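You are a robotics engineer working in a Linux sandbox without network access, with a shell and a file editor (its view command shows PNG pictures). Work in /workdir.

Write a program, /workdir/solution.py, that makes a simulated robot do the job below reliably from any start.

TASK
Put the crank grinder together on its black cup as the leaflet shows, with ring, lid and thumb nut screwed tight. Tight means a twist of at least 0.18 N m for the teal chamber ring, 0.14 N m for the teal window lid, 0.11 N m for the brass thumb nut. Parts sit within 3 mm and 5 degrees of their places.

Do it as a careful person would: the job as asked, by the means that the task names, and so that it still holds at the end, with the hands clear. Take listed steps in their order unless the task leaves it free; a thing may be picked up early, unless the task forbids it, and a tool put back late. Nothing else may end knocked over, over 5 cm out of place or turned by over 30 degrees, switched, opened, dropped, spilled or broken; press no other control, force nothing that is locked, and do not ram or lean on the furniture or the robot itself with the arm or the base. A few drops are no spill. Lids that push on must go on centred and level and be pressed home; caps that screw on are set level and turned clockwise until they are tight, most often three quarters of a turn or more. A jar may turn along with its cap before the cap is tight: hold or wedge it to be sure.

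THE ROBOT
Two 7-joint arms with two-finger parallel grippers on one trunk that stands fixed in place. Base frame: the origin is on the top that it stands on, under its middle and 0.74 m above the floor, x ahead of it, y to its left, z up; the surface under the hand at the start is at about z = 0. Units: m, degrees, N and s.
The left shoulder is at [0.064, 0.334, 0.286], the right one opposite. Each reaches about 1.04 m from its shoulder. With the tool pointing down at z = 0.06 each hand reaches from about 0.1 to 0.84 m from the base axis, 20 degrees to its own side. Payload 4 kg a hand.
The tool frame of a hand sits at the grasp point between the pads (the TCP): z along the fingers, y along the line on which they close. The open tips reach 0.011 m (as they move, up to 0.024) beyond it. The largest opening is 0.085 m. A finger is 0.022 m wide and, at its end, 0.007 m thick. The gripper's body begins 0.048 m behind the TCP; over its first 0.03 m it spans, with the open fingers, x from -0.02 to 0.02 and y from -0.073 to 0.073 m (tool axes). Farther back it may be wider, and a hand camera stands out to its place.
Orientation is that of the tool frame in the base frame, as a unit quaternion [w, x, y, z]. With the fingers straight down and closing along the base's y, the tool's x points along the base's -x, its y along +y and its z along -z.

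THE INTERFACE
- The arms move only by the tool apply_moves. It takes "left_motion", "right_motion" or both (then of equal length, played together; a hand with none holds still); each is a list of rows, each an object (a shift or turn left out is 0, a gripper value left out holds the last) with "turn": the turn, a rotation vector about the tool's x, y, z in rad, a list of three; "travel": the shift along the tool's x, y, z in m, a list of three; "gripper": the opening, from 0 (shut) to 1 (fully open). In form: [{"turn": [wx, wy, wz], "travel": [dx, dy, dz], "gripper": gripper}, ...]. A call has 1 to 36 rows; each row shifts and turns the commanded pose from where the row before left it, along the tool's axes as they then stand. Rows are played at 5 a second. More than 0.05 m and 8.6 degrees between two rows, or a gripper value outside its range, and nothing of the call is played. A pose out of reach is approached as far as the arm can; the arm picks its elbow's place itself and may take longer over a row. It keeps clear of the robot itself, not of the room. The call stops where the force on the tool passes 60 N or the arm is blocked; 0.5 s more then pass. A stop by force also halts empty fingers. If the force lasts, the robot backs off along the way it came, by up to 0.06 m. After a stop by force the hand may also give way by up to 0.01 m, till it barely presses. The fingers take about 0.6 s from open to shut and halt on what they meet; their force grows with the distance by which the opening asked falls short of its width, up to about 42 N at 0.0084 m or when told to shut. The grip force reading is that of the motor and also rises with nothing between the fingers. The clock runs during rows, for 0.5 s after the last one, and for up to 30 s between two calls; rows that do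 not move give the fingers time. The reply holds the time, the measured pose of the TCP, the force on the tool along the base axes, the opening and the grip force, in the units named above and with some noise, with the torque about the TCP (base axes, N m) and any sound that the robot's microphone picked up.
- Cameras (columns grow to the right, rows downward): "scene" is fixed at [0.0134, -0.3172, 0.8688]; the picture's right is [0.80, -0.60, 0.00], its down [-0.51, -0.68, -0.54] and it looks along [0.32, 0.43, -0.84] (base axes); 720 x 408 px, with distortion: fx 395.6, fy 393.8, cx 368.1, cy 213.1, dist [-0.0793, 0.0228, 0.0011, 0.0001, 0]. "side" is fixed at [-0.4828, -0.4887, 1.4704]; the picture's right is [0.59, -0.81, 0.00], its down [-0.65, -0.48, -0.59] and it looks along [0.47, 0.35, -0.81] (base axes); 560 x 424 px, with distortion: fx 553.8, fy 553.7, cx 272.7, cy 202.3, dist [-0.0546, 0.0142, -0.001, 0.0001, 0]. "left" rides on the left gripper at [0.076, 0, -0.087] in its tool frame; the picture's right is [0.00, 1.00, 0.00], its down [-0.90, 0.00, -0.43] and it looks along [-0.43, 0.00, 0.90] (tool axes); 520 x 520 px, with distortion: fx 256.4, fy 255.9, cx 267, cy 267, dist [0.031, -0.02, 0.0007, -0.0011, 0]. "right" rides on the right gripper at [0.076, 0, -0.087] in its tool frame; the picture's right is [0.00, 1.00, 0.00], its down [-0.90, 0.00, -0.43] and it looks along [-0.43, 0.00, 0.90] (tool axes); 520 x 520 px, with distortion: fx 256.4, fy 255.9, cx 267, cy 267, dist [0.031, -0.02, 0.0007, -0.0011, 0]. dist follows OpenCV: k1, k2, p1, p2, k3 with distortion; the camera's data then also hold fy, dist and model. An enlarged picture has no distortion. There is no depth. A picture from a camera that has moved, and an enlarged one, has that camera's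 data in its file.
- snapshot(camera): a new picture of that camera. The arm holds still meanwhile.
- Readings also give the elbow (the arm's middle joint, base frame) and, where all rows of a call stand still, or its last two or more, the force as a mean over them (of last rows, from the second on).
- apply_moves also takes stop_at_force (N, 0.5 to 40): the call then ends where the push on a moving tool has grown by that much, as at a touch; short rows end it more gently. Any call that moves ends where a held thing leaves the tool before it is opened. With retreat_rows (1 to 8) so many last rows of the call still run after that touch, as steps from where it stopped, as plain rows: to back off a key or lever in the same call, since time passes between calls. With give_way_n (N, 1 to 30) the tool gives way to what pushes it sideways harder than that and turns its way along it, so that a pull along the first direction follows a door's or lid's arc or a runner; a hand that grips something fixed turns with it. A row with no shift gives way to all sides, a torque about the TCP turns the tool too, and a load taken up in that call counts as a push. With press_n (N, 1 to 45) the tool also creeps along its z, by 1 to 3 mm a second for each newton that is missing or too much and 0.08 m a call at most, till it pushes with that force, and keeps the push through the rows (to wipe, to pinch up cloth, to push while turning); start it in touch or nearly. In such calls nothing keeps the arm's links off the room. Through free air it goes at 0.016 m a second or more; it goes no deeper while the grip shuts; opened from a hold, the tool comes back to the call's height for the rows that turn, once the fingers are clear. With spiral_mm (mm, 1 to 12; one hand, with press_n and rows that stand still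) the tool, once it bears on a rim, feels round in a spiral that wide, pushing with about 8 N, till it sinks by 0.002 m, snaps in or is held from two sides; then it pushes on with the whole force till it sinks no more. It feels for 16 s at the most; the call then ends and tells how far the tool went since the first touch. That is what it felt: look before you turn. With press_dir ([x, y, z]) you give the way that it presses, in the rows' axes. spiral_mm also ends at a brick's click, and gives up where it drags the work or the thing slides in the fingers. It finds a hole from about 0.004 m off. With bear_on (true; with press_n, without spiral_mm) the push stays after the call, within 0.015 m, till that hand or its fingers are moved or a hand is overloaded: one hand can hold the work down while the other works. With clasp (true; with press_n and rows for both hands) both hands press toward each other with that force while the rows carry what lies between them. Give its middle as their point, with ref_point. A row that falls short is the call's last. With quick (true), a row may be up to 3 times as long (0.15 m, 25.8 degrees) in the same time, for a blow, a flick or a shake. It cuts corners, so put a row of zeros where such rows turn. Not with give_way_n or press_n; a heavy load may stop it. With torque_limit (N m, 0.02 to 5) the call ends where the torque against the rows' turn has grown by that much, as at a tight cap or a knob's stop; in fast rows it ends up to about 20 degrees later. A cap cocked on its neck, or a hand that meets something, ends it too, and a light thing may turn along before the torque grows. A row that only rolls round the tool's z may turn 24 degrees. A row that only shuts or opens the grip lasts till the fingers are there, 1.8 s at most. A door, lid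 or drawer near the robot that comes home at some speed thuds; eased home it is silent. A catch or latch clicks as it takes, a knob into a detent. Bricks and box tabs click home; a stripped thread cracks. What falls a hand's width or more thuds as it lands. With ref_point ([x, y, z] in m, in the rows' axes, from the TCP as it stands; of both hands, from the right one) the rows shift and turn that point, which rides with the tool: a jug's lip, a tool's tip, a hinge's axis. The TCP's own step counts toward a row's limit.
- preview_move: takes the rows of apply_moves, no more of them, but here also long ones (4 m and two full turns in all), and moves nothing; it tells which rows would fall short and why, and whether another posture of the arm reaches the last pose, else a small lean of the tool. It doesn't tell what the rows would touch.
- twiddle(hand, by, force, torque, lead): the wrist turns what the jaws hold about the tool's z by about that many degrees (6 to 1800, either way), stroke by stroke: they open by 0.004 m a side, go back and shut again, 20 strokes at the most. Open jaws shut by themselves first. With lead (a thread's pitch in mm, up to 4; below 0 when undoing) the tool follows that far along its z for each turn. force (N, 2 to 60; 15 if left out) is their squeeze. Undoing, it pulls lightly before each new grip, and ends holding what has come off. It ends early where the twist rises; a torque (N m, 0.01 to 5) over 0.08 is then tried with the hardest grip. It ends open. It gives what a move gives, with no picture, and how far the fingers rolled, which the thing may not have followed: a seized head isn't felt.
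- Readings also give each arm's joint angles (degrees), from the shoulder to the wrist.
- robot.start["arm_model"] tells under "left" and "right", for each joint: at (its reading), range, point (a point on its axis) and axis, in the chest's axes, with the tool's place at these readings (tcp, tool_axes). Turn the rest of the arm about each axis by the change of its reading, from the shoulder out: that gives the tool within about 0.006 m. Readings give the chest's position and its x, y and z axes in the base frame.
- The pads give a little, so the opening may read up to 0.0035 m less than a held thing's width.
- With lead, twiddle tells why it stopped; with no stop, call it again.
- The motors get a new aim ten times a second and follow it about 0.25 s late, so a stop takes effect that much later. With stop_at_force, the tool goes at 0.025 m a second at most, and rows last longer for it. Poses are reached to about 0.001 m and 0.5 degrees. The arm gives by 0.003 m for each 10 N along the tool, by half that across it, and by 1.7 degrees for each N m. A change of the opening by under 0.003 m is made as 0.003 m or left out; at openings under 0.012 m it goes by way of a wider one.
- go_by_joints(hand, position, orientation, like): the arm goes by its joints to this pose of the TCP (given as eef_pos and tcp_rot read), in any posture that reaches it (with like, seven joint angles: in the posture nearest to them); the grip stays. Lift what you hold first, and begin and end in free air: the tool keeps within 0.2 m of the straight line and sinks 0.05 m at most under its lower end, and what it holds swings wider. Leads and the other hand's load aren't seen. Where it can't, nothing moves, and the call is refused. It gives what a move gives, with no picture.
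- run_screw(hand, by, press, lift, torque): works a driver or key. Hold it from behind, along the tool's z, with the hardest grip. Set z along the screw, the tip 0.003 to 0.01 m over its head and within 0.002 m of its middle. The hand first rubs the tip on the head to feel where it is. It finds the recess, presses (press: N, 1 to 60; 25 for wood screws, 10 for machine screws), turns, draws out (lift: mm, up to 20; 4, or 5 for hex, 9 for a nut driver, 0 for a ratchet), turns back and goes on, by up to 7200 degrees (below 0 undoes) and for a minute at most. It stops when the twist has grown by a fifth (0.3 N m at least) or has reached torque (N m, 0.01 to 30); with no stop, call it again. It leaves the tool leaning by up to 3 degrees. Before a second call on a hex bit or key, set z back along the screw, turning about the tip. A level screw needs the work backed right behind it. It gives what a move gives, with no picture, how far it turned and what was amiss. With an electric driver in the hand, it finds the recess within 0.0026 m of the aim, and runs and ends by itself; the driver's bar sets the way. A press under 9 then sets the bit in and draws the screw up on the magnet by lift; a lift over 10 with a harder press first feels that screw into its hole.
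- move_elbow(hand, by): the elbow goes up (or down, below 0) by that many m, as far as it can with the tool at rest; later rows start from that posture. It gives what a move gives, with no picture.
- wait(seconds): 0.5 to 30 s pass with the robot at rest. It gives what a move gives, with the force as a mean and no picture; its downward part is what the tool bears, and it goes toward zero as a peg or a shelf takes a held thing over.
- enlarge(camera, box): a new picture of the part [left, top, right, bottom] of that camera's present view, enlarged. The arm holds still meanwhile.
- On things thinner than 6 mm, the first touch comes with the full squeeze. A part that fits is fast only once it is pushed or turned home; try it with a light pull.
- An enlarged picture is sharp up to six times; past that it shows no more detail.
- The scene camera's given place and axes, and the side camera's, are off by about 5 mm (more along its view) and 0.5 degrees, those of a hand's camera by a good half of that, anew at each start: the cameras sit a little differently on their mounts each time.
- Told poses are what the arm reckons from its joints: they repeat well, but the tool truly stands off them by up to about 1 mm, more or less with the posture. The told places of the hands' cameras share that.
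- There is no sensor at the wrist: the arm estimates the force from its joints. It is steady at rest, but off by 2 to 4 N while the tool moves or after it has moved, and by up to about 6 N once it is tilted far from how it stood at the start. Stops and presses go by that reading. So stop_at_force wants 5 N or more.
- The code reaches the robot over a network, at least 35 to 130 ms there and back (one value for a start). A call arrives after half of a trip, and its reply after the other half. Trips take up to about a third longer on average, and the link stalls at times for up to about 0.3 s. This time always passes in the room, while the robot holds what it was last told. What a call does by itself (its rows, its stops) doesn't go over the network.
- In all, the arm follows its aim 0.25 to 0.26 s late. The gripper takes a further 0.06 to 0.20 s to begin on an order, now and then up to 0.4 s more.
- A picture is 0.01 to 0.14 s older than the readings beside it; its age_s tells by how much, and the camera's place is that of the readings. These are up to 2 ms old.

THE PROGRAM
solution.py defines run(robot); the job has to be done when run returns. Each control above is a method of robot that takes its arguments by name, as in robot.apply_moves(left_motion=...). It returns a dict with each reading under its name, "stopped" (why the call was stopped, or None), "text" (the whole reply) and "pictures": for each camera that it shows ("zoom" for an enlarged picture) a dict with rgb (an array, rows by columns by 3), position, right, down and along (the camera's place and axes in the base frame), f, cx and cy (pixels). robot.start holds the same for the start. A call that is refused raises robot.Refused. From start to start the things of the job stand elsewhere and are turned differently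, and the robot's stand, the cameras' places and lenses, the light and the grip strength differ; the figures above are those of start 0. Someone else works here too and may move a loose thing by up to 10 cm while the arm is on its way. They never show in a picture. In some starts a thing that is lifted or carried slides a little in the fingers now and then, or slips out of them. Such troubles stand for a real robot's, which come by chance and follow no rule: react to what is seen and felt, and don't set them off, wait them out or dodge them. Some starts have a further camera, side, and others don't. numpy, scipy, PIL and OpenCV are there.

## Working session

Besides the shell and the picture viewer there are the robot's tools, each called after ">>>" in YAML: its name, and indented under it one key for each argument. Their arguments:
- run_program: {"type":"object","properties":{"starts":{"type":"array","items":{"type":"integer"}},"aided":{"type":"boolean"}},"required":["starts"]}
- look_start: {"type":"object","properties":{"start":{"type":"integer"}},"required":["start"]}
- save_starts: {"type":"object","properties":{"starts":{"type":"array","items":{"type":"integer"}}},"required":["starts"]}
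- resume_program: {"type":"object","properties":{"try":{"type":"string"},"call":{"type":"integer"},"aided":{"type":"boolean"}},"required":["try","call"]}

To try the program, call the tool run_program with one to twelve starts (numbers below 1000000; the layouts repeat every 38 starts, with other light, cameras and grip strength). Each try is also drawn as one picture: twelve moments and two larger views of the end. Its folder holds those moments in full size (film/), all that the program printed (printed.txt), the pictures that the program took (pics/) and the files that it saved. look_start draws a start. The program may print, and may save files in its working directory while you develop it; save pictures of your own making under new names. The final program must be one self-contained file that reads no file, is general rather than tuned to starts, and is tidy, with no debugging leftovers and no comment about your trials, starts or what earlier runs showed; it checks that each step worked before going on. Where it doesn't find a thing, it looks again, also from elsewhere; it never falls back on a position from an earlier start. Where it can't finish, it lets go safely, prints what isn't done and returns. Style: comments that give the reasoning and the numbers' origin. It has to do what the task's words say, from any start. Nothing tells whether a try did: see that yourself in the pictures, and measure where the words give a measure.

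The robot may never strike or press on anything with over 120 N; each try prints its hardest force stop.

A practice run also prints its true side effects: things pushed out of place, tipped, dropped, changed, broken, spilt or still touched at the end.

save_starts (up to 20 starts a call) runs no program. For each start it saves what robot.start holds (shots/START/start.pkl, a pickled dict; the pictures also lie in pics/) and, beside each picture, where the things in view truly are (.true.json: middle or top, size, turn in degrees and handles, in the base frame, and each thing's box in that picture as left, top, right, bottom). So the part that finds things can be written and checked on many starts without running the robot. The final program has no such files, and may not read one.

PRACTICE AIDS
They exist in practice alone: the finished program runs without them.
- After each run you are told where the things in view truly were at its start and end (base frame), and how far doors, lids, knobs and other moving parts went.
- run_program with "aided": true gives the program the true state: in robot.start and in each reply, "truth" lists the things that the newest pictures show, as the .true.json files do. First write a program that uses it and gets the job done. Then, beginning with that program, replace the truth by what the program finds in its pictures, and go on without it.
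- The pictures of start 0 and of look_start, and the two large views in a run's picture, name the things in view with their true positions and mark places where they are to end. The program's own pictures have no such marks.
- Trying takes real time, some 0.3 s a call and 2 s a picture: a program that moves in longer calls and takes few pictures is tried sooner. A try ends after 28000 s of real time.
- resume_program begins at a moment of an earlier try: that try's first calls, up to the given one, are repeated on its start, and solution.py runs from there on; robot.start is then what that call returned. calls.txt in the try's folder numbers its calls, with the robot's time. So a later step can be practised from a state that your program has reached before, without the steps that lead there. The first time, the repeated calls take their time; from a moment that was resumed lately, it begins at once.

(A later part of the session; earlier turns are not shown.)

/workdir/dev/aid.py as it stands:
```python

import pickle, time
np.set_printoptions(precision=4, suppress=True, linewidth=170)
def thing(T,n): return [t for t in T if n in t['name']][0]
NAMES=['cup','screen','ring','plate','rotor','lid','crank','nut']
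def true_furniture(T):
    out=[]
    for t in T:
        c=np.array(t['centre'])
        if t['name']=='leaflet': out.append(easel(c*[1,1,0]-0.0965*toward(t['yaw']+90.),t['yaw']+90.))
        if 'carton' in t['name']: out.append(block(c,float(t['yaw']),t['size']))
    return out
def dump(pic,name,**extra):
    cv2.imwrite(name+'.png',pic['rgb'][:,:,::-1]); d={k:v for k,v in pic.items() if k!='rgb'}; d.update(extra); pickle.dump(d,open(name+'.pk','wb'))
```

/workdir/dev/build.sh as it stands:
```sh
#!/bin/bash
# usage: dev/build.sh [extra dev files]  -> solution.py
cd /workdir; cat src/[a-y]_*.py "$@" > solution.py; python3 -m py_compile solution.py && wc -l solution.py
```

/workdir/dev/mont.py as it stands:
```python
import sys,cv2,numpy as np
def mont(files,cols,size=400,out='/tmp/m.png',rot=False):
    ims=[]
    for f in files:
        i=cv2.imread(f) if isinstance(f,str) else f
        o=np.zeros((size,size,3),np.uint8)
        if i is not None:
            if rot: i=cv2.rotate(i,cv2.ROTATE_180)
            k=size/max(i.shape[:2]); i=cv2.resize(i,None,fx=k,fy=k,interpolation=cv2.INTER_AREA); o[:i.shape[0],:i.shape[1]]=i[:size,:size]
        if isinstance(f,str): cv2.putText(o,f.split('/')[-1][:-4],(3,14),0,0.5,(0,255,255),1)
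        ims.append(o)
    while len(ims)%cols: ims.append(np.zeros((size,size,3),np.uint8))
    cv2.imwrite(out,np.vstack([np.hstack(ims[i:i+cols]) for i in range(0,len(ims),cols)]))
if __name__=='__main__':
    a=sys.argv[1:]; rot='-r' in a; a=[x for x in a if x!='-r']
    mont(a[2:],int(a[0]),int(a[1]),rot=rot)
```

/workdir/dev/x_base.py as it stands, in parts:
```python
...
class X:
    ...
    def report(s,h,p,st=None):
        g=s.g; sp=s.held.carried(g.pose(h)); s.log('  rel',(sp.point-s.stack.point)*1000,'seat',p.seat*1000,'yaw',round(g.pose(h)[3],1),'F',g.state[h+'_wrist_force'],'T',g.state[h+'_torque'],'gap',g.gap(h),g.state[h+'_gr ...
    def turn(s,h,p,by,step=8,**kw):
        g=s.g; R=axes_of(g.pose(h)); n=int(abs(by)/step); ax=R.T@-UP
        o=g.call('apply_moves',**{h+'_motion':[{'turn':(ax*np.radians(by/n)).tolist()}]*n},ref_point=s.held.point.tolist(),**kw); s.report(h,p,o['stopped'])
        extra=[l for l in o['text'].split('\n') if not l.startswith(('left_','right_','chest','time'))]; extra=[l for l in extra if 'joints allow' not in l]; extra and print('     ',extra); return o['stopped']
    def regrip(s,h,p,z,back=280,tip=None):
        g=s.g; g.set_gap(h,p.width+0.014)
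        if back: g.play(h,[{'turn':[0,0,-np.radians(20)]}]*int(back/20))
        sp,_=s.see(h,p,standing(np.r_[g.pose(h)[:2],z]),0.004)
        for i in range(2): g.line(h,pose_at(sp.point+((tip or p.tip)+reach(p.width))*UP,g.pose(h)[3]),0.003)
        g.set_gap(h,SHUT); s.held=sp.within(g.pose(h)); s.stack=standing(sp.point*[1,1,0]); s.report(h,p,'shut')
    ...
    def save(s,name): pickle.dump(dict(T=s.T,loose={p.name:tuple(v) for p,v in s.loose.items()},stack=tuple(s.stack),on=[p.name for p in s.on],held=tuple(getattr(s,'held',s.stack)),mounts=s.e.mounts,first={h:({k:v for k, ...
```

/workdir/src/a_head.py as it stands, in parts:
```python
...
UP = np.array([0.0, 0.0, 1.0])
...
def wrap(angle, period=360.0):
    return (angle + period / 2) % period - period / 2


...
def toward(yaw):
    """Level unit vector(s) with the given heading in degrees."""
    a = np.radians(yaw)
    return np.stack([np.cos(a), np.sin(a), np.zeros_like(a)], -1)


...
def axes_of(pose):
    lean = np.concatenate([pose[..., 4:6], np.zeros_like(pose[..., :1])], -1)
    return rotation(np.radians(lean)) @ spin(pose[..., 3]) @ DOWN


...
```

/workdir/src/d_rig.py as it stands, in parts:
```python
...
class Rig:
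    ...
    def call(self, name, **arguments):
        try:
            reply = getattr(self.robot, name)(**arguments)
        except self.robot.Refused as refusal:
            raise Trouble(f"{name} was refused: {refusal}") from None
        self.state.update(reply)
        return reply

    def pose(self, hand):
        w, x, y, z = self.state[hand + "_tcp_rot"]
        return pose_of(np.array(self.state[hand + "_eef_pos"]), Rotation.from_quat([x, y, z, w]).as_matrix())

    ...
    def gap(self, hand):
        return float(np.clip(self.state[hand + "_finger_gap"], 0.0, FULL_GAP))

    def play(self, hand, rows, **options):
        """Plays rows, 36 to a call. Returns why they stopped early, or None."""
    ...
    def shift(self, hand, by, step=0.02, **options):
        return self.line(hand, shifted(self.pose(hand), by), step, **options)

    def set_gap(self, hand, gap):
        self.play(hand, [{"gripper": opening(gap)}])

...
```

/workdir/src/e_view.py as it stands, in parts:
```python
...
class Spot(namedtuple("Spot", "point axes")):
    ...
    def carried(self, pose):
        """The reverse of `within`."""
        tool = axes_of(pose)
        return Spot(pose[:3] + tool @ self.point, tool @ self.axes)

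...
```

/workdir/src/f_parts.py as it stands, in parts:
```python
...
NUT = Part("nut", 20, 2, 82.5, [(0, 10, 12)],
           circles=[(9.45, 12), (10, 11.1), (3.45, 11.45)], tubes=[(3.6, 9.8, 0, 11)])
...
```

View /tmp/m.png

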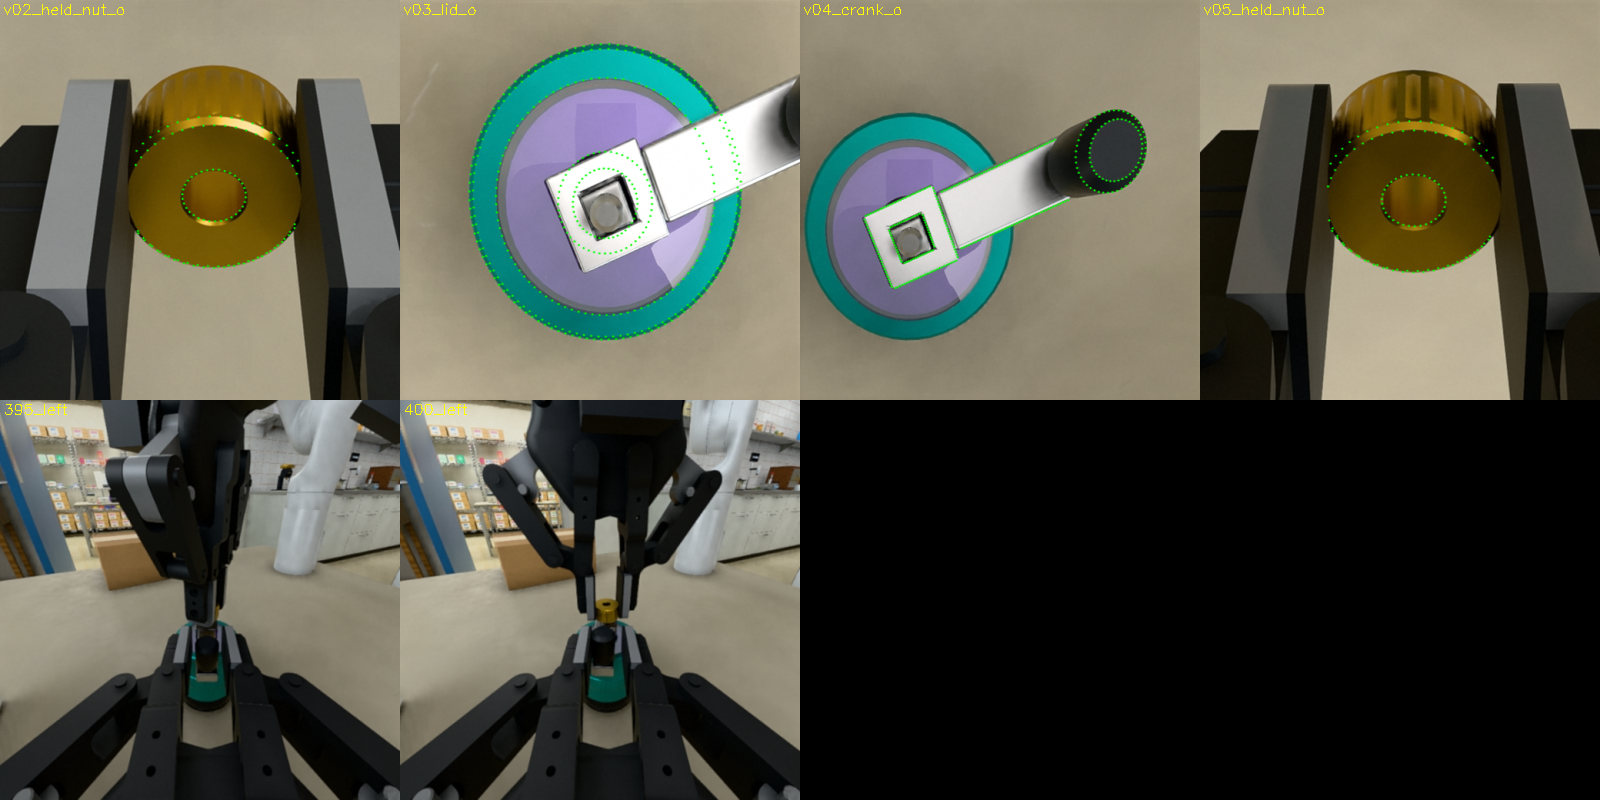

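```bash
cd /workdir && cat > dev/e9.py <<'E'
def run(robot):
    s=X(robot,'/workdir/runs/018_start4/st.pk'); g=s.g; h='right'; B='left'; s.cyaw=61.
    z=0.088
    for k in range(6):
        s.regrip(h,NUT,z); z=s.held.carried(g.pose(h)).point[2]
        g.shift(h,-0.003*UP,0.002); s.report(h,NUT,'pressed')
        st=None
        for j in range(2):
            st=s.turn(h,NUT,140,step=7,torque_limit=0.35)
            if st: break
        g.call('enlarge',camera=B,box=[200,220,340,360])
        g.shift(h,0.001*UP,0.002)
        if st: break
    s.save('st.pk')
E
dev/build.sh dev/aid.py dev/x_base.py dev/e9.py
```

```text
843 solution.py
```

>>> resume_program:
  try: "018_start4"
  call: 345
  aided: true

```text
start 4: the program ran to its end; ended at 648 s after 66 calls; force stops 0; side effects: gr crank is still touched; gr nut is still touched; picture: runs/019_start4/film.png
truly, at the start (base frame, m): black catch cup middle [0.415, -0.105, 0.011], turned -65.0 degrees; gold sifting screen middle [0.531, 0.26, 0.006], turned -34.0 degrees; red toothed plate middle [0.439, -0.29, 0.008], turned -92.0 degrees; purple rotor middle [0.214, 0.134, 0.021], turned 147.0 degrees; grinder crank middle [0.42, 0.067, 0.015], turned 21.0 degrees; teal chamber ring middle [0.42, -0.008, 0.017], turned -93.0 degrees; teal window lid middle [0.436, 0.239, 0.011], turned -13.0 degrees; brass thumb nut middle [0.376, 0.167, 0.006], turned -44.0 degrees; stock carton middle [0.4, -0.47, 0.045], turned -87.0 degrees; leaflet middle [0.699, 0.03, 0.133], turned -90.0 degrees
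truly, at the end (base frame, m): black catch cup middle [0.422, -0.107, 0.011], turned 19.0 degrees; red toothed plate middle [0.422, -0.107, 0.053], turned 140.0 degrees; purple rotor middle [0.423, -0.107, 0.073], turned -32.0 degrees; grinder crank middle [0.432, -0.089, 0.089], turned 63.0 degrees; teal chamber ring middle [0.422, -0.107, 0.033], turned 118.0 degrees; teal window lid middle [0.422, -0.107, 0.056], turned -60.0 degrees; brass thumb nut middle [0.423, -0.107, 0.089], turned -73.0 degrees; leaflet middle [0.699, 0.03, 0.133], turned -90.0 degrees; stock carton middle [0.4, -0.47, 0.045], turned -87.0 degrees
0] see v04_nut d [-0.0634  0.244  -1.0265] z 85.19 tilt 0.0 su 0.88
[590.9]   rel [ 0.      0.     85.1863] seat 82.5 yaw 171.4 F [1.3, -0.2, -0.8] T [0.11, 0.16, -0.16] gap 0.0192 26.3 shut [('cup', 20.0, 0.011), ('crank', 62.0, 0.089), ('nut', 37.0, 0.091)]
[591.9]   rel [ 0.0489  0.0431 85.0875] seat 82.5 yaw 171.4 F [0.4, -1.2, 5.9] T [0.07, 0.22, -0.15] gap 0.0192 25.7 pressed [('cup', 20.0, 0.011), ('crank', 62.0, 0.089), ('nut', 37.0, 0.091)]
[597.3]   rel [-0.3402  0.8103 84.6911] seat 82.5 yaw 31.6 F [-2.0, -2.8, 6.6] T [0.21, 0.24, -0.03] gap 0.0192 26.3  [('cup', 20.0, 0.011), ('crank', 62.0, 0.089), ('nut', -103.0, 0.091)]
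[601.9]   rel [ 0.4874  1.0752 84.1916] seat 82.5 yaw -108.4 F [-2.4, -1.7, 5.0] T [0.25, 0.05, 0.06] gap 0.0192 26.1  [('cup', 20.0, 0.011), ('crank', 62.0, 0.089), ('nut', 117.0, 0.091)]
[609.2] see v05_nut d [ 0.5065  0.8261 -0.9011] z 84.29 tilt 0.0 su 0.93
[612.2]   rel [ 0.      0.     84.2853] seat 82.5 yaw 171.2 F [0.7, -1.2, -0.7] T [0.27, 0.07, -0.16] gap 0.0195 25.8 shut [('cup', 20.0, 0.011), ('crank', 62.0, 0.089), ('nut', 118.0, 0.09)]
[613.3]   rel [ 0.      0.1    84.2853] seat 82.5 yaw 171.2 F [-0.5, -2.3, 5.7] T [0.23, 0.1, -0.16] gap 0.0195 26.1 pressed [('cup', 20.0, 0.011), ('crank', 62.0, 0.089), ('nut', 118.0, 0.09)]
[618.7]   rel [-0.3886  0.5068 83.385 ] seat 82.5 yaw 31.5 F [-0.2, -3.5, 2.6] T [0.37, 0.08, -0.01] gap 0.0195 26.0  [('cup', 20.0, 0.011), ('crank', 62.0, 0.089), ('nut', -17.0, 0.09)]
[623.3]   rel [-0.444   0.944  82.6841] seat 82.5 yaw -108.4 F [-2.5, -0.7, 2.6] T [0.07, -0.03, -0.07] gap 0.0195 25.9  [('cup', 20.0, 0.011), ('crank', 62.0, 0.089), ('nut', -156.0, 0.09)]
[630.5] see v06_nut d [ 0.344   0.1919 -0.4894] z 83.8 tilt 0.0 su 0.9
[633.5]   rel [ 0.      0.     83.7959] seat 82.5 yaw 171.3 F [1.5, -0.4, -0.3] T [0.05, 0.2, -0.19] gap 0.0198 25.9 shut [('cup', 20.0, 0.011), ('crank', 62.0, 0.089), ('nut', -155.0, 0.09)]
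[634.5]   rel [ 0.      0.     83.7959] seat 82.5 yaw 171.3 F [0.7, -1.4, 6.1] T [0.02, 0.25, -0.2] gap 0.0198 25.7 pressed [('cup', 20.0, 0.011), ('crank', 62.0, 0.089), ('nut', -155.0, 0.09)]
[642.0]   rel [ 0.2065 -0.115  83.197 ] seat 82.5 yaw 31.8 F [-3.5, -1.8, 4.7] T [0.18, -0.07, 0.05] gap 0.0198 25.7  [('cup', 20.0, 0.011), ('crank', 62.0, 0.089), ('nut', 66.0, 0.089)]
[646.6]   rel [-0.1397  1.0474 82.8003] seat 82.5 yaw -108.4 F [0.7, 0.4, 3.1] T [0.1, 0.23, -0.03] gap 0.0198 25.5  [('cup', 19.0, 0.011), ('crank', 62.0, 0.089), ('nut', -73.0, 0.089)]
```

```bash
cd /workdir && head -24 runs/019_start4/printed.txt | cut -c1-230; ls runs/019_start4/pics | tr '\n' ' '; python3 dev/mont.py 4 400 runs/019_start4/v0[16]*_o.png $(ls runs/019_start4/pics/*zoom.png | awk 'NR%2==0')
```

```text
[526.6] see v01_nut d [ 0.3853  0.0671 -0.5972] z 87.4 tilt 0.0 su 0.96
[529.5]   rel [ 0.      0.     87.4028] seat 82.5 yaw 171.5 F [1.8, 0.1, 0.3] T [0.09, 0.19, -0.02] gap 0.0195 26.1 shut [('cup', 21.0, 0.011), ('crank', 61.0, 0.089), ('nut', 149.0, 0.094)]
[530.5]   rel [ 0.0523 -0.0039 87.4037] seat 82.5 yaw 171.5 F [0.7, -1.1, 6.9] T [0.06, 0.27, -0.01] gap 0.0195 25.8 pressed [('cup', 21.0, 0.011), ('crank', 61.0, 0.089), ('nut', 149.0, 0.094)]
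[535.1]   rel [-0.5378  0.0805 86.606 ] seat 82.5 yaw 31.6 F [-2.2, -2.4, 5.3] T [0.46, 0.01, -0.06] gap 0.0195 25.8  [('cup', 21.0, 0.011), ('crank', 61.0, 0.089), ('nut', 14.0, 0.093)]
[539.7]   rel [ 0.6084  0.3458 86.1121] seat 82.5 yaw -108.6 F [0.5, 1.4, 2.4] T [0.0, 0.13, -0.11] gap 0.0195 26.3  [('cup', 21.0, 0.011), ('crank', 61.0, 0.089), ('nut', -125.0, 0.093)]
[546.7] see v02_nut d [ 0.6553 -0.155  -0.7729] z 86.63 tilt 0.0 su 0.93
[549.7]   rel [ 0.      0.     86.6299] seat 82.5 yaw 171.4 F [2.2, 0.0, -0.1] T [0.15, 0.2, -0.03] gap 0.0198 26.3 shut [('cup', 21.0, 0.011), ('crank', 61.0, 0.088), ('nut', -125.0, 0.093)]
[550.8]   rel [ 0.096  -0.053  86.5306] seat 82.5 yaw 171.4 F [1.0, -1.5, 6.6] T [0.13, 0.2, -0.01] gap 0.0198 25.8 pressed [('cup', 21.0, 0.011), ('crank', 61.0, 0.088), ('nut', -125.0, 0.093)]
[555.5]   rel [-0.5803  0.6624 86.1323] seat 82.5 yaw 31.7 F [-1.1, -0.6, 5.3] T [0.13, 0.01, -0.09] gap 0.0198 25.4  [('cup', 21.0, 0.011), ('crank', 61.0, 0.089), ('nut', 96.0, 0.092)]
[560.5]   rel [ 0.8238  0.6226 85.6315] seat 82.5 yaw -108.3 F [0.0, -0.7, 3.1] T [0.2, 0.1, -0.08] gap 0.0198 26.0  [('cup', 21.0, 0.011), ('crank', 62.0, 0.089), ('nut', -43.0, 0.092)]
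[567.5] see v03_nut d [ 1.2174  1.2799 -0.417 ] z 86.21 tilt 0.0 su 0.94
[570.5]   rel [ 0.      0.     86.2129] seat 82.5 yaw 171.6 F [1.3, 0.3, -0.4] T [0.06, 0.13, -0.15] gap 0.0198 25.4 shut [('cup', 21.0, 0.011), ('crank', 61.0, 0.089), ('nut', -43.0, 0.092)]
[571.5]   rel [ 0.      0.1    86.1129] seat 82.5 yaw 171.6 F [0.2, -0.8, 6.1] T [0.0, 0.19, -0.14] gap 0.0198 25.7 pressed [('cup', 21.0, 0.011), ('crank', 61.0, 0.089), ('nut', -43.0, 0.092)]
[576.5]   rel [-0.2861  0.0067 85.7114] seat 82.5 yaw 31.5 F [-1.7, -0.4, 3.9] T [-0.06, 0.14, -0.05] gap 0.0198 25.8  [('cup', 20.0, 0.011), ('crank', 61.0, 0.089), ('nut', 177.0, 0.092)]
[581.1]   rel [ 0.2151  1.4628 85.2128] seat 82.5 yaw -108.2 F [0.6, 0.8, 4.7] T [0.04, 0.34, -0.07] gap 0.0198 25.8  [('cup', 20.0, 0.011), ('crank', 61.0, 0.089), ('nut', 37.0, 0.091)]
[588.0] see v04_nut d [-0.0634  0.244  -1.0265] z 85.19 tilt 0.0 su 0.88
[590.9]   rel [ 0.      0.     85.1863] seat 82.5 yaw 171.4 F [1.3, -0.2, -0.8] T [0.11, 0.16, -0.16] gap 0.0192 26.3 shut [('cup', 20.0, 0.011), ('crank', 62.0, 0.089), ('nut', 37.0, 0.091)]
[591.9]   rel [ 0.0489  0.0431 85.0875] seat 82.5 yaw 171.4 F [0.4, -1.2, 5.9] T [0.07, 0.22, -0.15] gap 0.0192 25.7 pressed [('cup', 20.0, 0.011), ('crank', 62.0, 0.089), ('nut', 37.0, 0.091)]
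[597.3]   rel [-0.3402  0.8103 84.6911] seat 82.5 yaw 31.6 F [-2.0, -2.8, 6.6] T [0.21, 0.24, -0.03] gap 0.0192 26.3  [('cup', 20.0, 0.011), ('crank', 62.0, 0.089), ('nut', -103.0, 0.091)]
[601.9]   rel [ 0.4874  1.0752 84.1916] seat 82.5 yaw -108.4 F [-2.4, -1.7, 5.0] T [0.25, 0.05, 0.06] gap 0.0192 26.1  [('cup', 20.0, 0.011), ('crank', 62.0, 0.089), ('nut', 117.0, 0.091)]
[609.2] see v05_nut d [ 0.5065  0.8261 -0.9011] z 84.29 tilt 0.0 su 0.93
[612.2]   rel [ 0.      0.     84.2853] seat 82.5 yaw 171.2 F [0.7, -1.2, -0.7] T [0.27, 0.07, -0.16] gap 0.0195 25.8 shut [('cup', 20.0, 0.011), ('crank', 62.0, 0.089), ('nut', 118.0, 0.09)]
[613.3]   rel [ 0.      0.1    84.2853] seat 82.5 yaw 171.2 F [-0.5, -2.3, 5.7] T [0.23, 0.1, -0.16] gap 0.0195 26.1 pressed [('cup', 20.0, 0.011), ('crank', 62.0, 0.089), ('nut', 118.0, 0.09)]
[618.7]   rel [-0.3886  0.5068 83.385 ] seat 82.5 yaw 31.5 F [-0.2, -3.5, 2.6] T [0.37, 0.08, -0.01] gap 0.0195 26.0  [('cup', 20.0, 0.011), ('crank', 62.0, 0.089), ('nut', -17.0, 0.09)]
401_left.json 401_left.png 404_zoom.json 404_zoom.png 412_zoom.json 412_zoom.png 416_zoom.json 416_zoom.png 423_zoom.json 423_zoom.png 427_zoom.json 427_zoom.png 435_zoom.json 435_zoom.png 439_zoom.json 439_zoom.png 447_zoom.json 447_zoom.png 451_zoom.json 451_zoom.png 458_zoom.json 458_zoom.png 462_zoom.json 462_zoom.png 470_zoom.json 470_zoom.png 
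```

View /tmp/m.png

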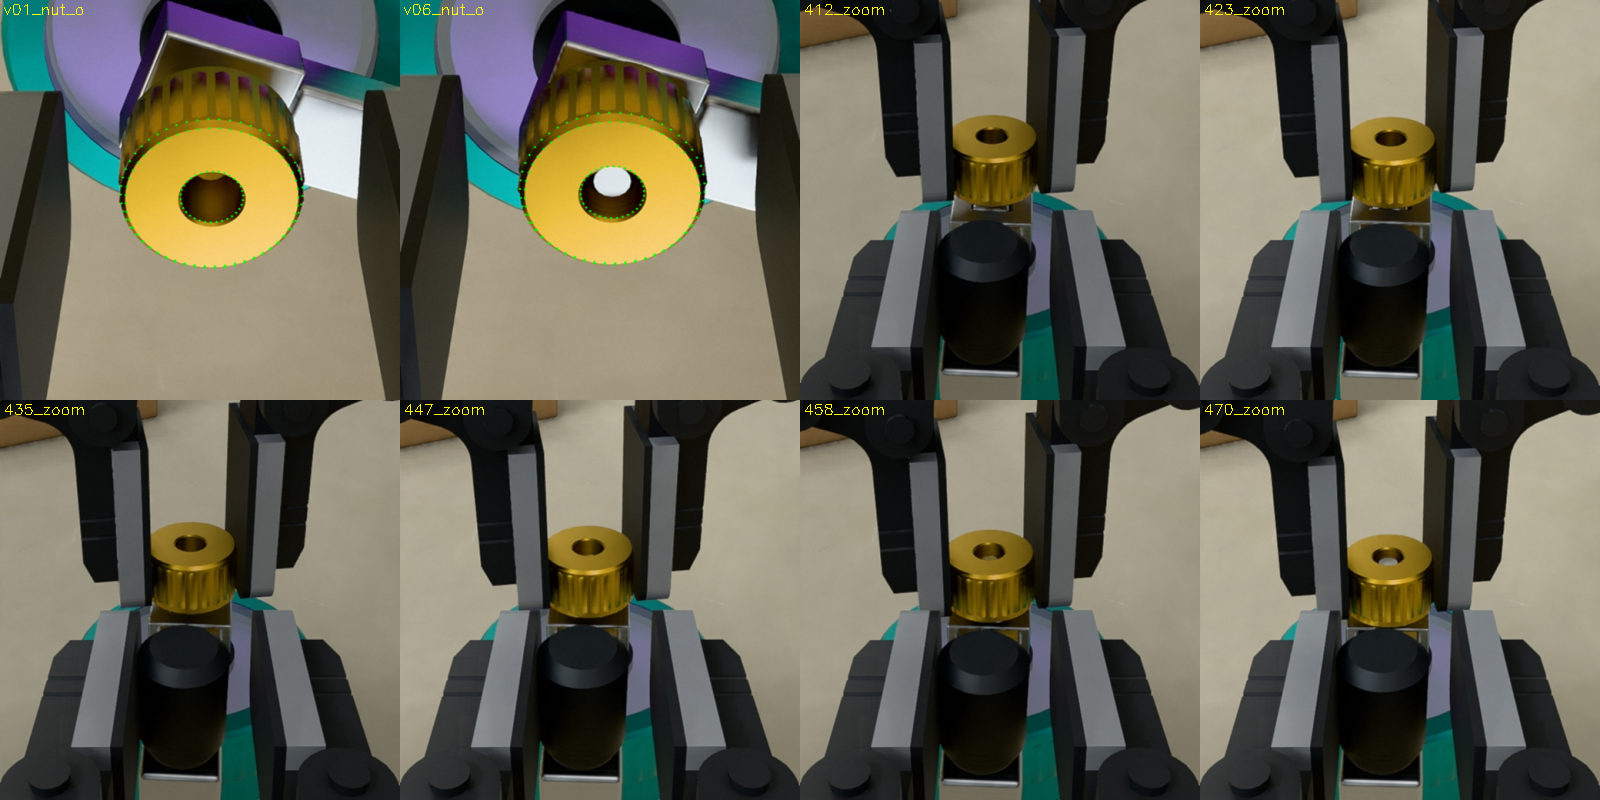

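```bash
cd /workdir && cat > dev/e9.py <<'E'
def run(robot):
    s=X(robot,'/workdir/runs/019_start4/st.pk'); g=s.g; h='right'; B='left'; s.cyaw=61.
    z=0.083
    s.regrip(h,NUT,z); z=s.held.carried(g.pose(h)).point[2]
    g.shift(h,-0.002*UP,0.002); s.report(h,NUT,'pressed')
    for j in range(14):
        st=s.turn(h,NUT,20,step=2,torque_limit=0.35)
    g.call('enlarge',camera=B,box=[200,220,340,360])
    g.shift(h,0.001*UP,0.002)
    s.regrip(h,NUT,0.0825)
    s.save('st.pk')
E
dev/build.sh dev/aid.py dev/x_base.py dev/e9.py; tail -1 runs/019_start4/calls.txt
```

```text
840 solution.py
411 647.5 s apply_moves
```

>>> resume_program:
  try: "019_start4"
  call: 411
  aided: true

```text
start 4: the program ran to its end; ended at 705 s after 29 calls; force stops 0; side effects: gr nut is still touched; picture: runs/020_start4/film.png
truly, at the start (base frame, m): black catch cup middle [0.415, -0.105, 0.011], turned -65.0 degrees; gold sifting screen middle [0.531, 0.26, 0.006], turned -34.0 degrees; red toothed plate middle [0.439, -0.29, 0.008], turned -92.0 degrees; purple rotor middle [0.214, 0.134, 0.021], turned 147.0 degrees; grinder crank middle [0.42, 0.067, 0.015], turned 21.0 degrees; teal chamber ring middle [0.42, -0.008, 0.017], turned -93.0 degrees; teal window lid middle [0.436, 0.239, 0.011], turned -13.0 degrees; brass thumb nut middle [0.376, 0.167, 0.006], turned -44.0 degrees; stock carton middle [0.4, -0.47, 0.045], turned -87.0 degrees; leaflet middle [0.699, 0.03, 0.133], turned -90.0 degrees
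truly, at the end (base frame, m): black catch cup middle [0.424, -0.105, 0.011], turned 19.0 degrees; red toothed plate middle [0.424, -0.105, 0.053], turned 140.0 degrees; purple rotor middle [0.424, -0.105, 0.073], turned -30.0 degrees; grinder crank middle [0.433, -0.086, 0.089], turned 66.0 degrees; teal chamber ring middle [0.424, -0.105, 0.033], turned 117.0 degrees; teal window lid middle [0.424, -0.105, 0.056], turned -60.0 degrees; brass thumb nut middle [0.424, -0.105, 0.088], turned 35.0 degrees; leaflet middle [0.699, 0.03, 0.133], turned -90.0 degrees; stock carton middle [0.4, -0.47, 0.045], turned -87.0 degrees
1  0.3273 82.5196] seat 82.5 yaw 111.3 F [-0.1, -1.2, 3.1] T [0.42, 0.02, 0.03] gap 0.0198 25.8  [('cup', 19.0, 0.011), ('crank', 62.0, 0.089), ('nut', -132.0, 0.089)]
[668.0]   rel [ 0.3486  0.3992 82.418 ] seat 82.5 yaw 91.3 F [-1.8, -2.3, 3.7] T [0.18, -0.01, -0.11] gap 0.0198 25.6  [('cup', 19.0, 0.011), ('crank', 62.0, 0.089), ('nut', -152.0, 0.089)]
[670.6]   rel [ 0.2743  0.5347 82.4189] seat 82.5 yaw 71.3 F [-1.1, -2.8, 0.9] T [0.16, 0.05, -0.01] gap 0.0198 25.4  [('cup', 19.0, 0.011), ('crank', 62.0, 0.089), ('nut', -172.0, 0.089)]
[673.3]   rel [ 0.106  -0.1338 82.5206] seat 82.5 yaw 51.2 F [-1.4, -2.6, 3.7] T [0.24, 0.05, -0.04] gap 0.0198 25.6  [('cup', 19.0, 0.011), ('crank', 62.0, 0.089), ('nut', 168.0, 0.089)]
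[675.9]   rel [-0.4885  0.3744 82.3183] seat 82.5 yaw 31.5 F [-1.0, -1.9, 3.8] T [0.15, 0.16, 0.02] gap 0.0198 25.0  [('cup', 18.0, 0.011), ('crank', 62.0, 0.089), ('nut', 148.0, 0.089)]
[678.5]   rel [-0.5119  0.4542 82.3194] seat 82.5 yaw 11.4 F [-0.9, -1.6, 2.8] T [-0.02, 0.19, -0.06] gap 0.0198 25.6  [('cup', 18.0, 0.011), ('crank', 62.0, 0.089), ('nut', 128.0, 0.089)]
[681.1]   rel [-0.7263  0.5588 82.2168] seat 82.5 yaw -8.6 F [-0.2, -0.4, 1.8] T [0.21, 0.25, -0.06] gap 0.0198 26.0  [('cup', 18.0, 0.011), ('crank', 62.0, 0.089), ('nut', 108.0, 0.088)]
[683.7]   rel [-0.5672  0.6859 82.1138] seat 82.5 yaw -28.7 F [-2.0, -0.6, 2.2] T [0.14, 0.19, -0.08] gap 0.0198 25.7  [('cup', 18.0, 0.011), ('crank', 63.0, 0.089), ('nut', 88.0, 0.088)]
[686.3]   rel [-0.5248  0.7504 82.0154] seat 82.5 yaw -48.7 F [0.1, -1.6, 2.9] T [0.37, 0.24, -0.02] gap 0.0198 25.8  [('cup', 18.0, 0.011), ('crank', 64.0, 0.089), ('nut', 68.0, 0.088)]
[689.0]   rel [-0.1999  0.4944 81.8169] seat 82.5 yaw -68.4 F [-0.3, -0.7, 0.0] T [0.19, -0.05, 0.0] gap 0.0198 25.9  [('cup', 18.0, 0.011), ('crank', 64.0, 0.089), ('nut', 48.0, 0.088)]
[691.6]   rel [-0.2885  0.2401 81.9185] seat 82.5 yaw -88.7 F [-1.9, -0.8, -0.2] T [0.19, 0.03, 0.04] gap 0.0198 26.0  [('cup', 18.0, 0.011), ('crank', 63.0, 0.089), ('nut', 36.0, 0.088)]
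[694.2]   rel [-1.2907  1.2621 81.7147] seat 82.5 yaw -108.4 F [-2.2, 0.0, -0.1] T [0.35, 0.07, 0.1] gap 0.0195 25.6  [('cup', 19.0, 0.011), ('crank', 60.0, 0.089), ('nut', 29.0, 0.088)]
[701.3] see v02_nut d [ 0.4606  2.2001 -0.2091] z 82.29 tilt 0.0 su 0.89
[704.7]   rel [ 0.      0.     82.2909] seat 82.5 yaw 171.6 F [0.7, -1.1, -0.1] T [0.2, 0.12, -0.12] gap 0.0192 25.8 shut [('cup', 19.0, 0.011), ('crank', 66.0, 0.089), ('nut', 35.0, 0.088)]
```

```bash
cd /workdir && grep -n "68[0-9]\.\|69[0-9]\." runs/020_start4/calls.txt | head -20; cat > dev/e9.py <<'E'
def run(robot):
    s=X(robot,'/workdir/runs/019_start4/st.pk'); g=s.g; h='right'; B='left'; s.cyaw=63.
    def rep():
        st=g.state; f=np.array(st['left_wrist_force']); print('     left F',f,'tang',round(f@toward(63-90),2),'T',st['left_torque'],'right T',st['right_torque'],'F',st['right_wrist_force'])
    g.call('wait',seconds=0.5); rep()
    for j in range(9):
        st=s.turn(h,NUT,10,step=2,torque_limit=0.35); rep()
        if j%3==2: g.call('wait',seconds=1.0); rep()
    g.set_gap(h,0.034); rep()
    o=g.call('twiddle',hand=h,by=200,force=40,torque=0.25,lead=1.0); print(o['text']); s.report(h,NUT); rep()
E
dev/build.sh dev/aid.py dev/x_base.py dev/e9.py
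```

```text
427:427 681.1 s apply_moves
428:428 683.7 s apply_moves
429:429 686.3 s apply_moves
430:430 689.0 s apply_moves
431:431 691.6 s apply_moves
432:432 694.2 s apply_moves
433:433 694.3 s enlarge
434:434 695.1 s apply_moves
435:435 696.3 s apply_moves
839 solution.py
```

>>> resume_program:
  try: "020_start4"
  call: 429
  aided: true

```text
start 4: the program ran to its end; ended at 740 s after 15 calls; force stops 0; side effects: gr crank is still touched; picture: runs/021_start4/film.png
truly, at the start (base frame, m): black catch cup middle [0.415, -0.105, 0.011], turned -65.0 degrees; gold sifting screen middle [0.531, 0.26, 0.006], turned -34.0 degrees; red toothed plate middle [0.439, -0.29, 0.008], turned -92.0 degrees; purple rotor middle [0.214, 0.134, 0.021], turned 147.0 degrees; grinder crank middle [0.42, 0.067, 0.015], turned 21.0 degrees; teal chamber ring middle [0.42, -0.008, 0.017], turned -93.0 degrees; teal window lid middle [0.436, 0.239, 0.011], turned -13.0 degrees; brass thumb nut middle [0.376, 0.167, 0.006], turned -44.0 degrees; stock carton middle [0.4, -0.47, 0.045], turned -87.0 degrees; leaflet middle [0.699, 0.03, 0.133], turned -90.0 degrees
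truly, at the end (base frame, m): black catch cup middle [0.421, -0.115, 0.011], turned 42.0 degrees; red toothed plate middle [0.421, -0.115, 0.053], turned 163.0 degrees; purple rotor middle [0.421, -0.115, 0.073], turned -25.0 degrees; grinder crank middle [0.428, -0.095, 0.089], turned 70.0 degrees; teal chamber ring middle [0.421, -0.115, 0.033], turned 141.0 degrees; teal window lid middle [0.421, -0.115, 0.056], turned -36.0 degrees; brass thumb nut middle [0.421, -0.114, 0.088], turned 2.0 degrees; leaflet middle [0.699, 0.03, 0.133], turned -90.0 degrees; stock carton middle [0.4, -0.47, 0.045], turned -87.0 degrees
nk', 59.0, 0.089), ('nut', 29.0, 0.089)]
     left F [8.5 2.3 0.6] tang 6.53 T [-0.22, 0.26, -0.66] right T [0.2, 0.23, 0.12] F [-2.1, 0.1, 1.7]
     left F [8.5 2.4 0.6] tang 6.48 T [-0.2, 0.25, -0.66] right T [0.21, 0.21, 0.11] F [-1.9, -0.3, 1.9]
[702.1]   rel [-1.024   2.7899 81.2957] seat 82.5 yaw -117.9 F [-2.6, 0.8, 0.2] T [0.46, 0.24, 0.2] gap 0.0195 26.0  [('cup', 18.0, 0.011), ('crank', 56.0, 0.09), ('nut', 22.0, 0.088)]
     left F [8.6 1.  0.6] tang 7.21 T [-0.21, 0.22, -0.59] right T [0.46, 0.24, 0.2] F [-2.6, 0.8, 0.2]
[703.7]   rel [ 0.1514  1.6794 81.1954] seat 82.5 yaw -128.2 F [-1.9, -0.5, -0.8] T [0.28, 0.21, 0.04] gap 0.0198 25.8  [('cup', 18.0, 0.011), ('crank', 61.0, 0.089), ('nut', 26.0, 0.088)]
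     left F [7.2 3.4 0.9] tang 4.87 T [-0.2, 0.24, -0.6] right T [0.28, 0.21, 0.04] F [-1.9, -0.5, -0.8]
[705.4]   rel [ 0.2872  2.0891 81.0983] seat 82.5 yaw -138.7 F [-2.0, 1.1, -0.2] T [0.2, 0.08, -0.07] gap 0.0192 26.0  [('cup', 19.0, 0.011), ('crank', 61.0, 0.089), ('nut', 26.0, 0.088)]
     left F [6.7 2.  1.3] tang 5.06 T [-0.19, 0.23, -0.57] right T [0.2, 0.08, -0.07] F [-2.0, 1.1, -0.2]
     left F [6.7 2.  1.2] tang 5.06 T [-0.2, 0.23, -0.57] right T [0.16, 0.06, -0.04] F [-2.0, 1.5, -0.4]
     left F [5.1 3.3 0.6] tang 3.05 T [-0.28, 0.24, -0.66] right T [-0.01, 0.12, -0.16] F [0.5, 0.2, -1.0]
time_s: 740.4
left_eef_pos: [0.4453, -0.0574, 0.0959]
left_tcp_rot: [-0.573, -0.391, 0.627, -0.354]
left_wrist_force: [4.2, 3.5, 0.9]
left_mean force: [4.06, 3.62, 0.97]
left_torque: [-0.27, 0.32, -0.53]
left_finger_gap: 0.0189
left_grip_force: 0.1
left_joint angles: [9.6, 73.1, -4.0, 82.3, -72.0, 88.2, 155.0]
left_elbow: [0.4582, 0.268, 0.409]
right_eef_pos: [0.4358, -0.0935, 0.1057]
right_tcp_rot: [-0.007, -0.65, 0.76, -0.008]
right_wrist_force: [-0.4, -1.2, -0.6]
right_mean force: [-0.02, -1.27, -0.2]
right_torque: [0.16, -0.08, -0.08]
right_finger_gap: 0.0
right_grip_force: 20.6
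right_joint angles: [52.7, 34.8, 29.8, 103.7, -21.0, 47.7, -111.8]
right_elbow: [0.212, -0.1411, 0.6302]
chest position: [0.0001, -0.0, 0.2858]
chest axes: [[1.0, 0.0, 0.0], [0.0, 1.0, 0.0], [0.0, 0.0, 1.0]]
fingers rolled: 141.0
strokes: 2
stopped: the grip shut on nothing
[740.4]   rel [12.8236 14.3083 79.3929] seat 82.5 yaw -98.9 F [-0.4, -1.2, -0.6] T [0.16, -0.08, -0.08] gap 0.0 20.6  [('cup', 42.0, 0.011), ('crank', 70.0, 0.089), ('nut', 2.0, 0.088)]
     left F [4.2 3.5 0.9] tang 2.15 T [-0.27, 0.32, -0.53] right T [0.16, -0.08, -0.08] F [-0.4, -1.2, -0.6]
```

```bash
cd /workdir && head -22 runs/021_start4/printed.txt | cut -c1-220
```

```text
     left F [5.9 3.9 0.8] tang 3.49 T [-0.22, 0.27, -0.68] right T [0.39, 0.26, -0.03] F [0.2, -1.7, 2.8]
[689.1]   rel [ 0.8139  1.2788 81.3953] seat 82.5 yaw -58.7 F [0.0, -0.9, -0.4] T [0.14, 0.01, -0.04] gap 0.0198 25.8  [('cup', 18.0, 0.011), ('crank', 65.0, 0.089), ('nut', 58.0, 0.088)]
     left F [5.7 4.1 1. ] tang 3.22 T [-0.22, 0.27, -0.68] right T [0.14, 0.01, -0.04] F [0.0, -0.9, -0.4]
[690.7]   rel [ 0.8285  1.4425 81.2955] seat 82.5 yaw -68.5 F [-0.4, -0.5, -1.0] T [0.17, -0.06, -0.01] gap 0.0198 26.1  [('cup', 18.0, 0.011), ('crank', 65.0, 0.089), ('nut', 48.0, 0.088)]
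     left F [5.6 4.1 0.9] tang 3.13 T [-0.22, 0.27, -0.67] right T [0.17, -0.06, -0.01] F [-0.4, -0.5, -1.0]
[692.3]   rel [ 0.6233  1.9854 81.3954] seat 82.5 yaw -78.6 F [-2.1, -0.1, -0.3] T [0.25, 0.06, 0.02] gap 0.0198 25.9  [('cup', 18.0, 0.011), ('crank', 63.0, 0.089), ('nut', 38.0, 0.088)]
     left F [7.2 2.9 0.8] tang 5.1 T [-0.21, 0.27, -0.65] right T [0.25, 0.06, 0.02] F [-2.1, -0.1, -0.3]
     left F [7.3 2.9 0.9] tang 5.19 T [-0.21, 0.27, -0.65] right T [0.25, 0.03, 0.04] F [-2.1, -0.2, -0.1]
[695.5]   rel [ 0.6413  1.5827 81.3973] seat 82.5 yaw -88.5 F [-2.0, -1.3, -1.1] T [0.34, 0.18, -0.08] gap 0.0198 25.7  [('cup', 18.0, 0.011), ('crank', 62.0, 0.089), ('nut', 35.0, 0.088)]
     left F [7.4 3.6 1.2] tang 4.96 T [-0.22, 0.27, -0.66] right T [0.34, 0.18, -0.08] F [-2.0, -1.3, -1.1]
[697.2]   rel [ 0.4735  1.8533 81.2986] seat 82.5 yaw -98.5 F [-0.4, -1.5, -0.6] T [0.39, 0.13, 0.07] gap 0.0195 25.5  [('cup', 18.0, 0.011), ('crank', 62.0, 0.089), ('nut', 35.0, 0.088)]
     left F [7.1 3.5 0.8] tang 4.74 T [-0.2, 0.26, -0.68] right T [0.39, 0.13, 0.07] F [-0.4, -1.5, -0.6]
[698.9]   rel [-0.5446  2.1845 81.2943] seat 82.5 yaw -108.4 F [-2.1, 0.1, 1.7] T [0.2, 0.23, 0.12] gap 0.0195 26.3  [('cup', 18.0, 0.011), ('crank', 59.0, 0.089), ('nut', 29.0, 0.089)]
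     left F [8.5 2.3 0.6] tang 6.53 T [-0.22, 0.26, -0.66] right T [0.2, 0.23, 0.12] F [-2.1, 0.1, 1.7]
     left F [8.5 2.4 0.6] tang 6.48 T [-0.2, 0.25, -0.66] right T [0.21, 0.21, 0.11] F [-1.9, -0.3, 1.9]
[702.1]   rel [-1.024   2.7899 81.2957] seat 82.5 yaw -117.9 F [-2.6, 0.8, 0.2] T [0.46, 0.24, 0.2] gap 0.0195 26.0  [('cup', 18.0, 0.011), ('crank', 56.0, 0.09), ('nut', 22.0, 0.088)]
     left F [8.6 1.  0.6] tang 7.21 T [-0.21, 0.22, -0.59] right T [0.46, 0.24, 0.2] F [-2.6, 0.8, 0.2]
[703.7]   rel [ 0.1514  1.6794 81.1954] seat 82.5 yaw -128.2 F [-1.9, -0.5, -0.8] T [0.28, 0.21, 0.04] gap 0.0198 25.8  [('cup', 18.0, 0.011), ('crank', 61.0, 0.089), ('nut', 26.0, 0.088)]
     left F [7.2 3.4 0.9] tang 4.87 T [-0.2, 0.24, -0.6] right T [0.28, 0.21, 0.04] F [-1.9, -0.5, -0.8]
[705.4]   rel [ 0.2872  2.0891 81.0983] seat 82.5 yaw -138.7 F [-2.0, 1.1, -0.2] T [0.2, 0.08, -0.07] gap 0.0192 26.0  [('cup', 19.0, 0.011), ('crank', 61.0, 0.089), ('nut', 26.0, 0.088)]
     left F [6.7 2.  1.3] tang 5.06 T [-0.19, 0.23, -0.57] right T [0.2, 0.08, -0.07] F [-2.0, 1.1, -0.2]
     left F [6.7 2.  1.2] tang 5.06 T [-0.2, 0.23, -0.57] right T [0.16, 0.06, -0.04] F [-2.0, 1.5, -0.4]
```

View /workdir/runs/021_start4/film.png

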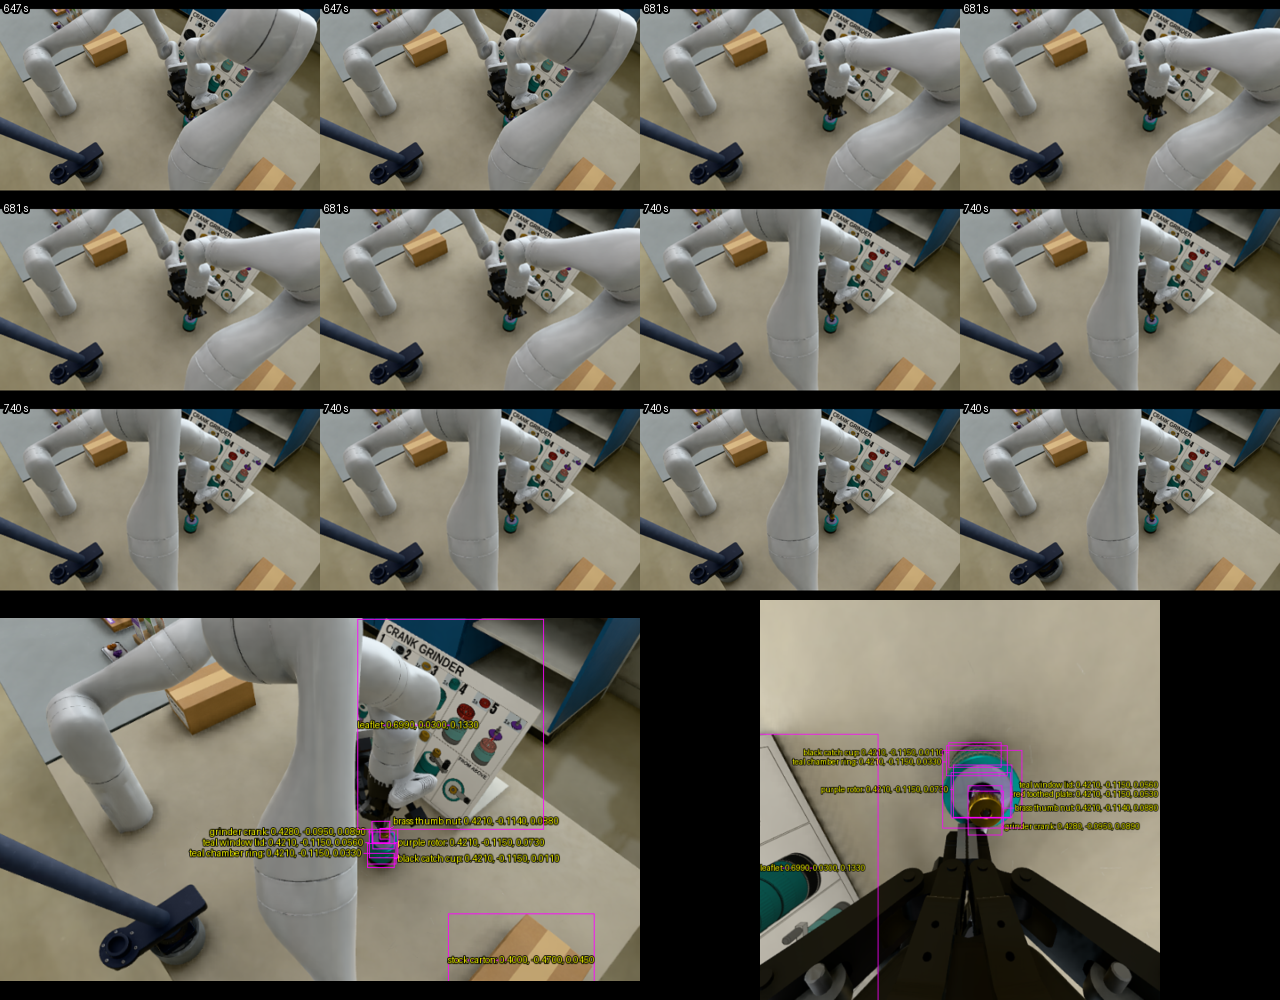

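```bash
cd /workdir
cat > dev/e9.py <<'E'
def run(robot):
    s=X(robot,'/workdir/runs/020_start4/st.pk'); g=s.g; h='right'; B='left'; s.cyaw=63.
    def rep(tag=''):
        st=g.state; f=np.array(st['left_wrist_force']); T=st['truth']; print('  ',tag,'tang',round(f@toward(63-90),2),'Tz',st['right_torque'][2],'F',st['right_wrist_force'],'gap',g.gap(h),'nut-crank',wrap(thing(T,'nut')['yaw']-thing(T,'crank')['yaw']),'crank',thing(T,'crank')['yaw'],st.get('sound'))
    def turn(by,step):
        R=axes_of(g.pose(h)); n=int(abs(by)/step); ax=R.T@-UP
        g.call('apply_moves',right_motion=[{'turn':(ax*np.radians(by/n)).tolist()}]*n,ref_point=s.held.point.tolist())
    rep('start')
    turn(80,2.5); rep('slow'); turn(100,8); rep('8'); turn(100,8); rep('8')
    s.regrip(h,NUT,0.0825); rep()
    g.play(h,[{'turn':[0,0,np.radians(23)]}]*6); rep('23'); g.play(h,[{'turn':[0,0,np.radians(23)]}]*6); rep('23')
    s.regrip(h,NUT,0.0825); rep()
    g.shift(h,-0.005*UP,0.002); rep('press'); turn(140,7); rep('7p');  turn(140,7); rep('7p'); g.shift(h,0.003*UP,0.002)
    s.regrip(h,NUT,0.0825); rep()
    for k in range(28): turn(5,2.5); rep('5')
E
dev/build.sh dev/aid.py dev/x_base.py dev/e9.py; tail -1 runs/020_start4/calls.txt
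```

```text
844 solution.py
440 704.7 s apply_moves
```

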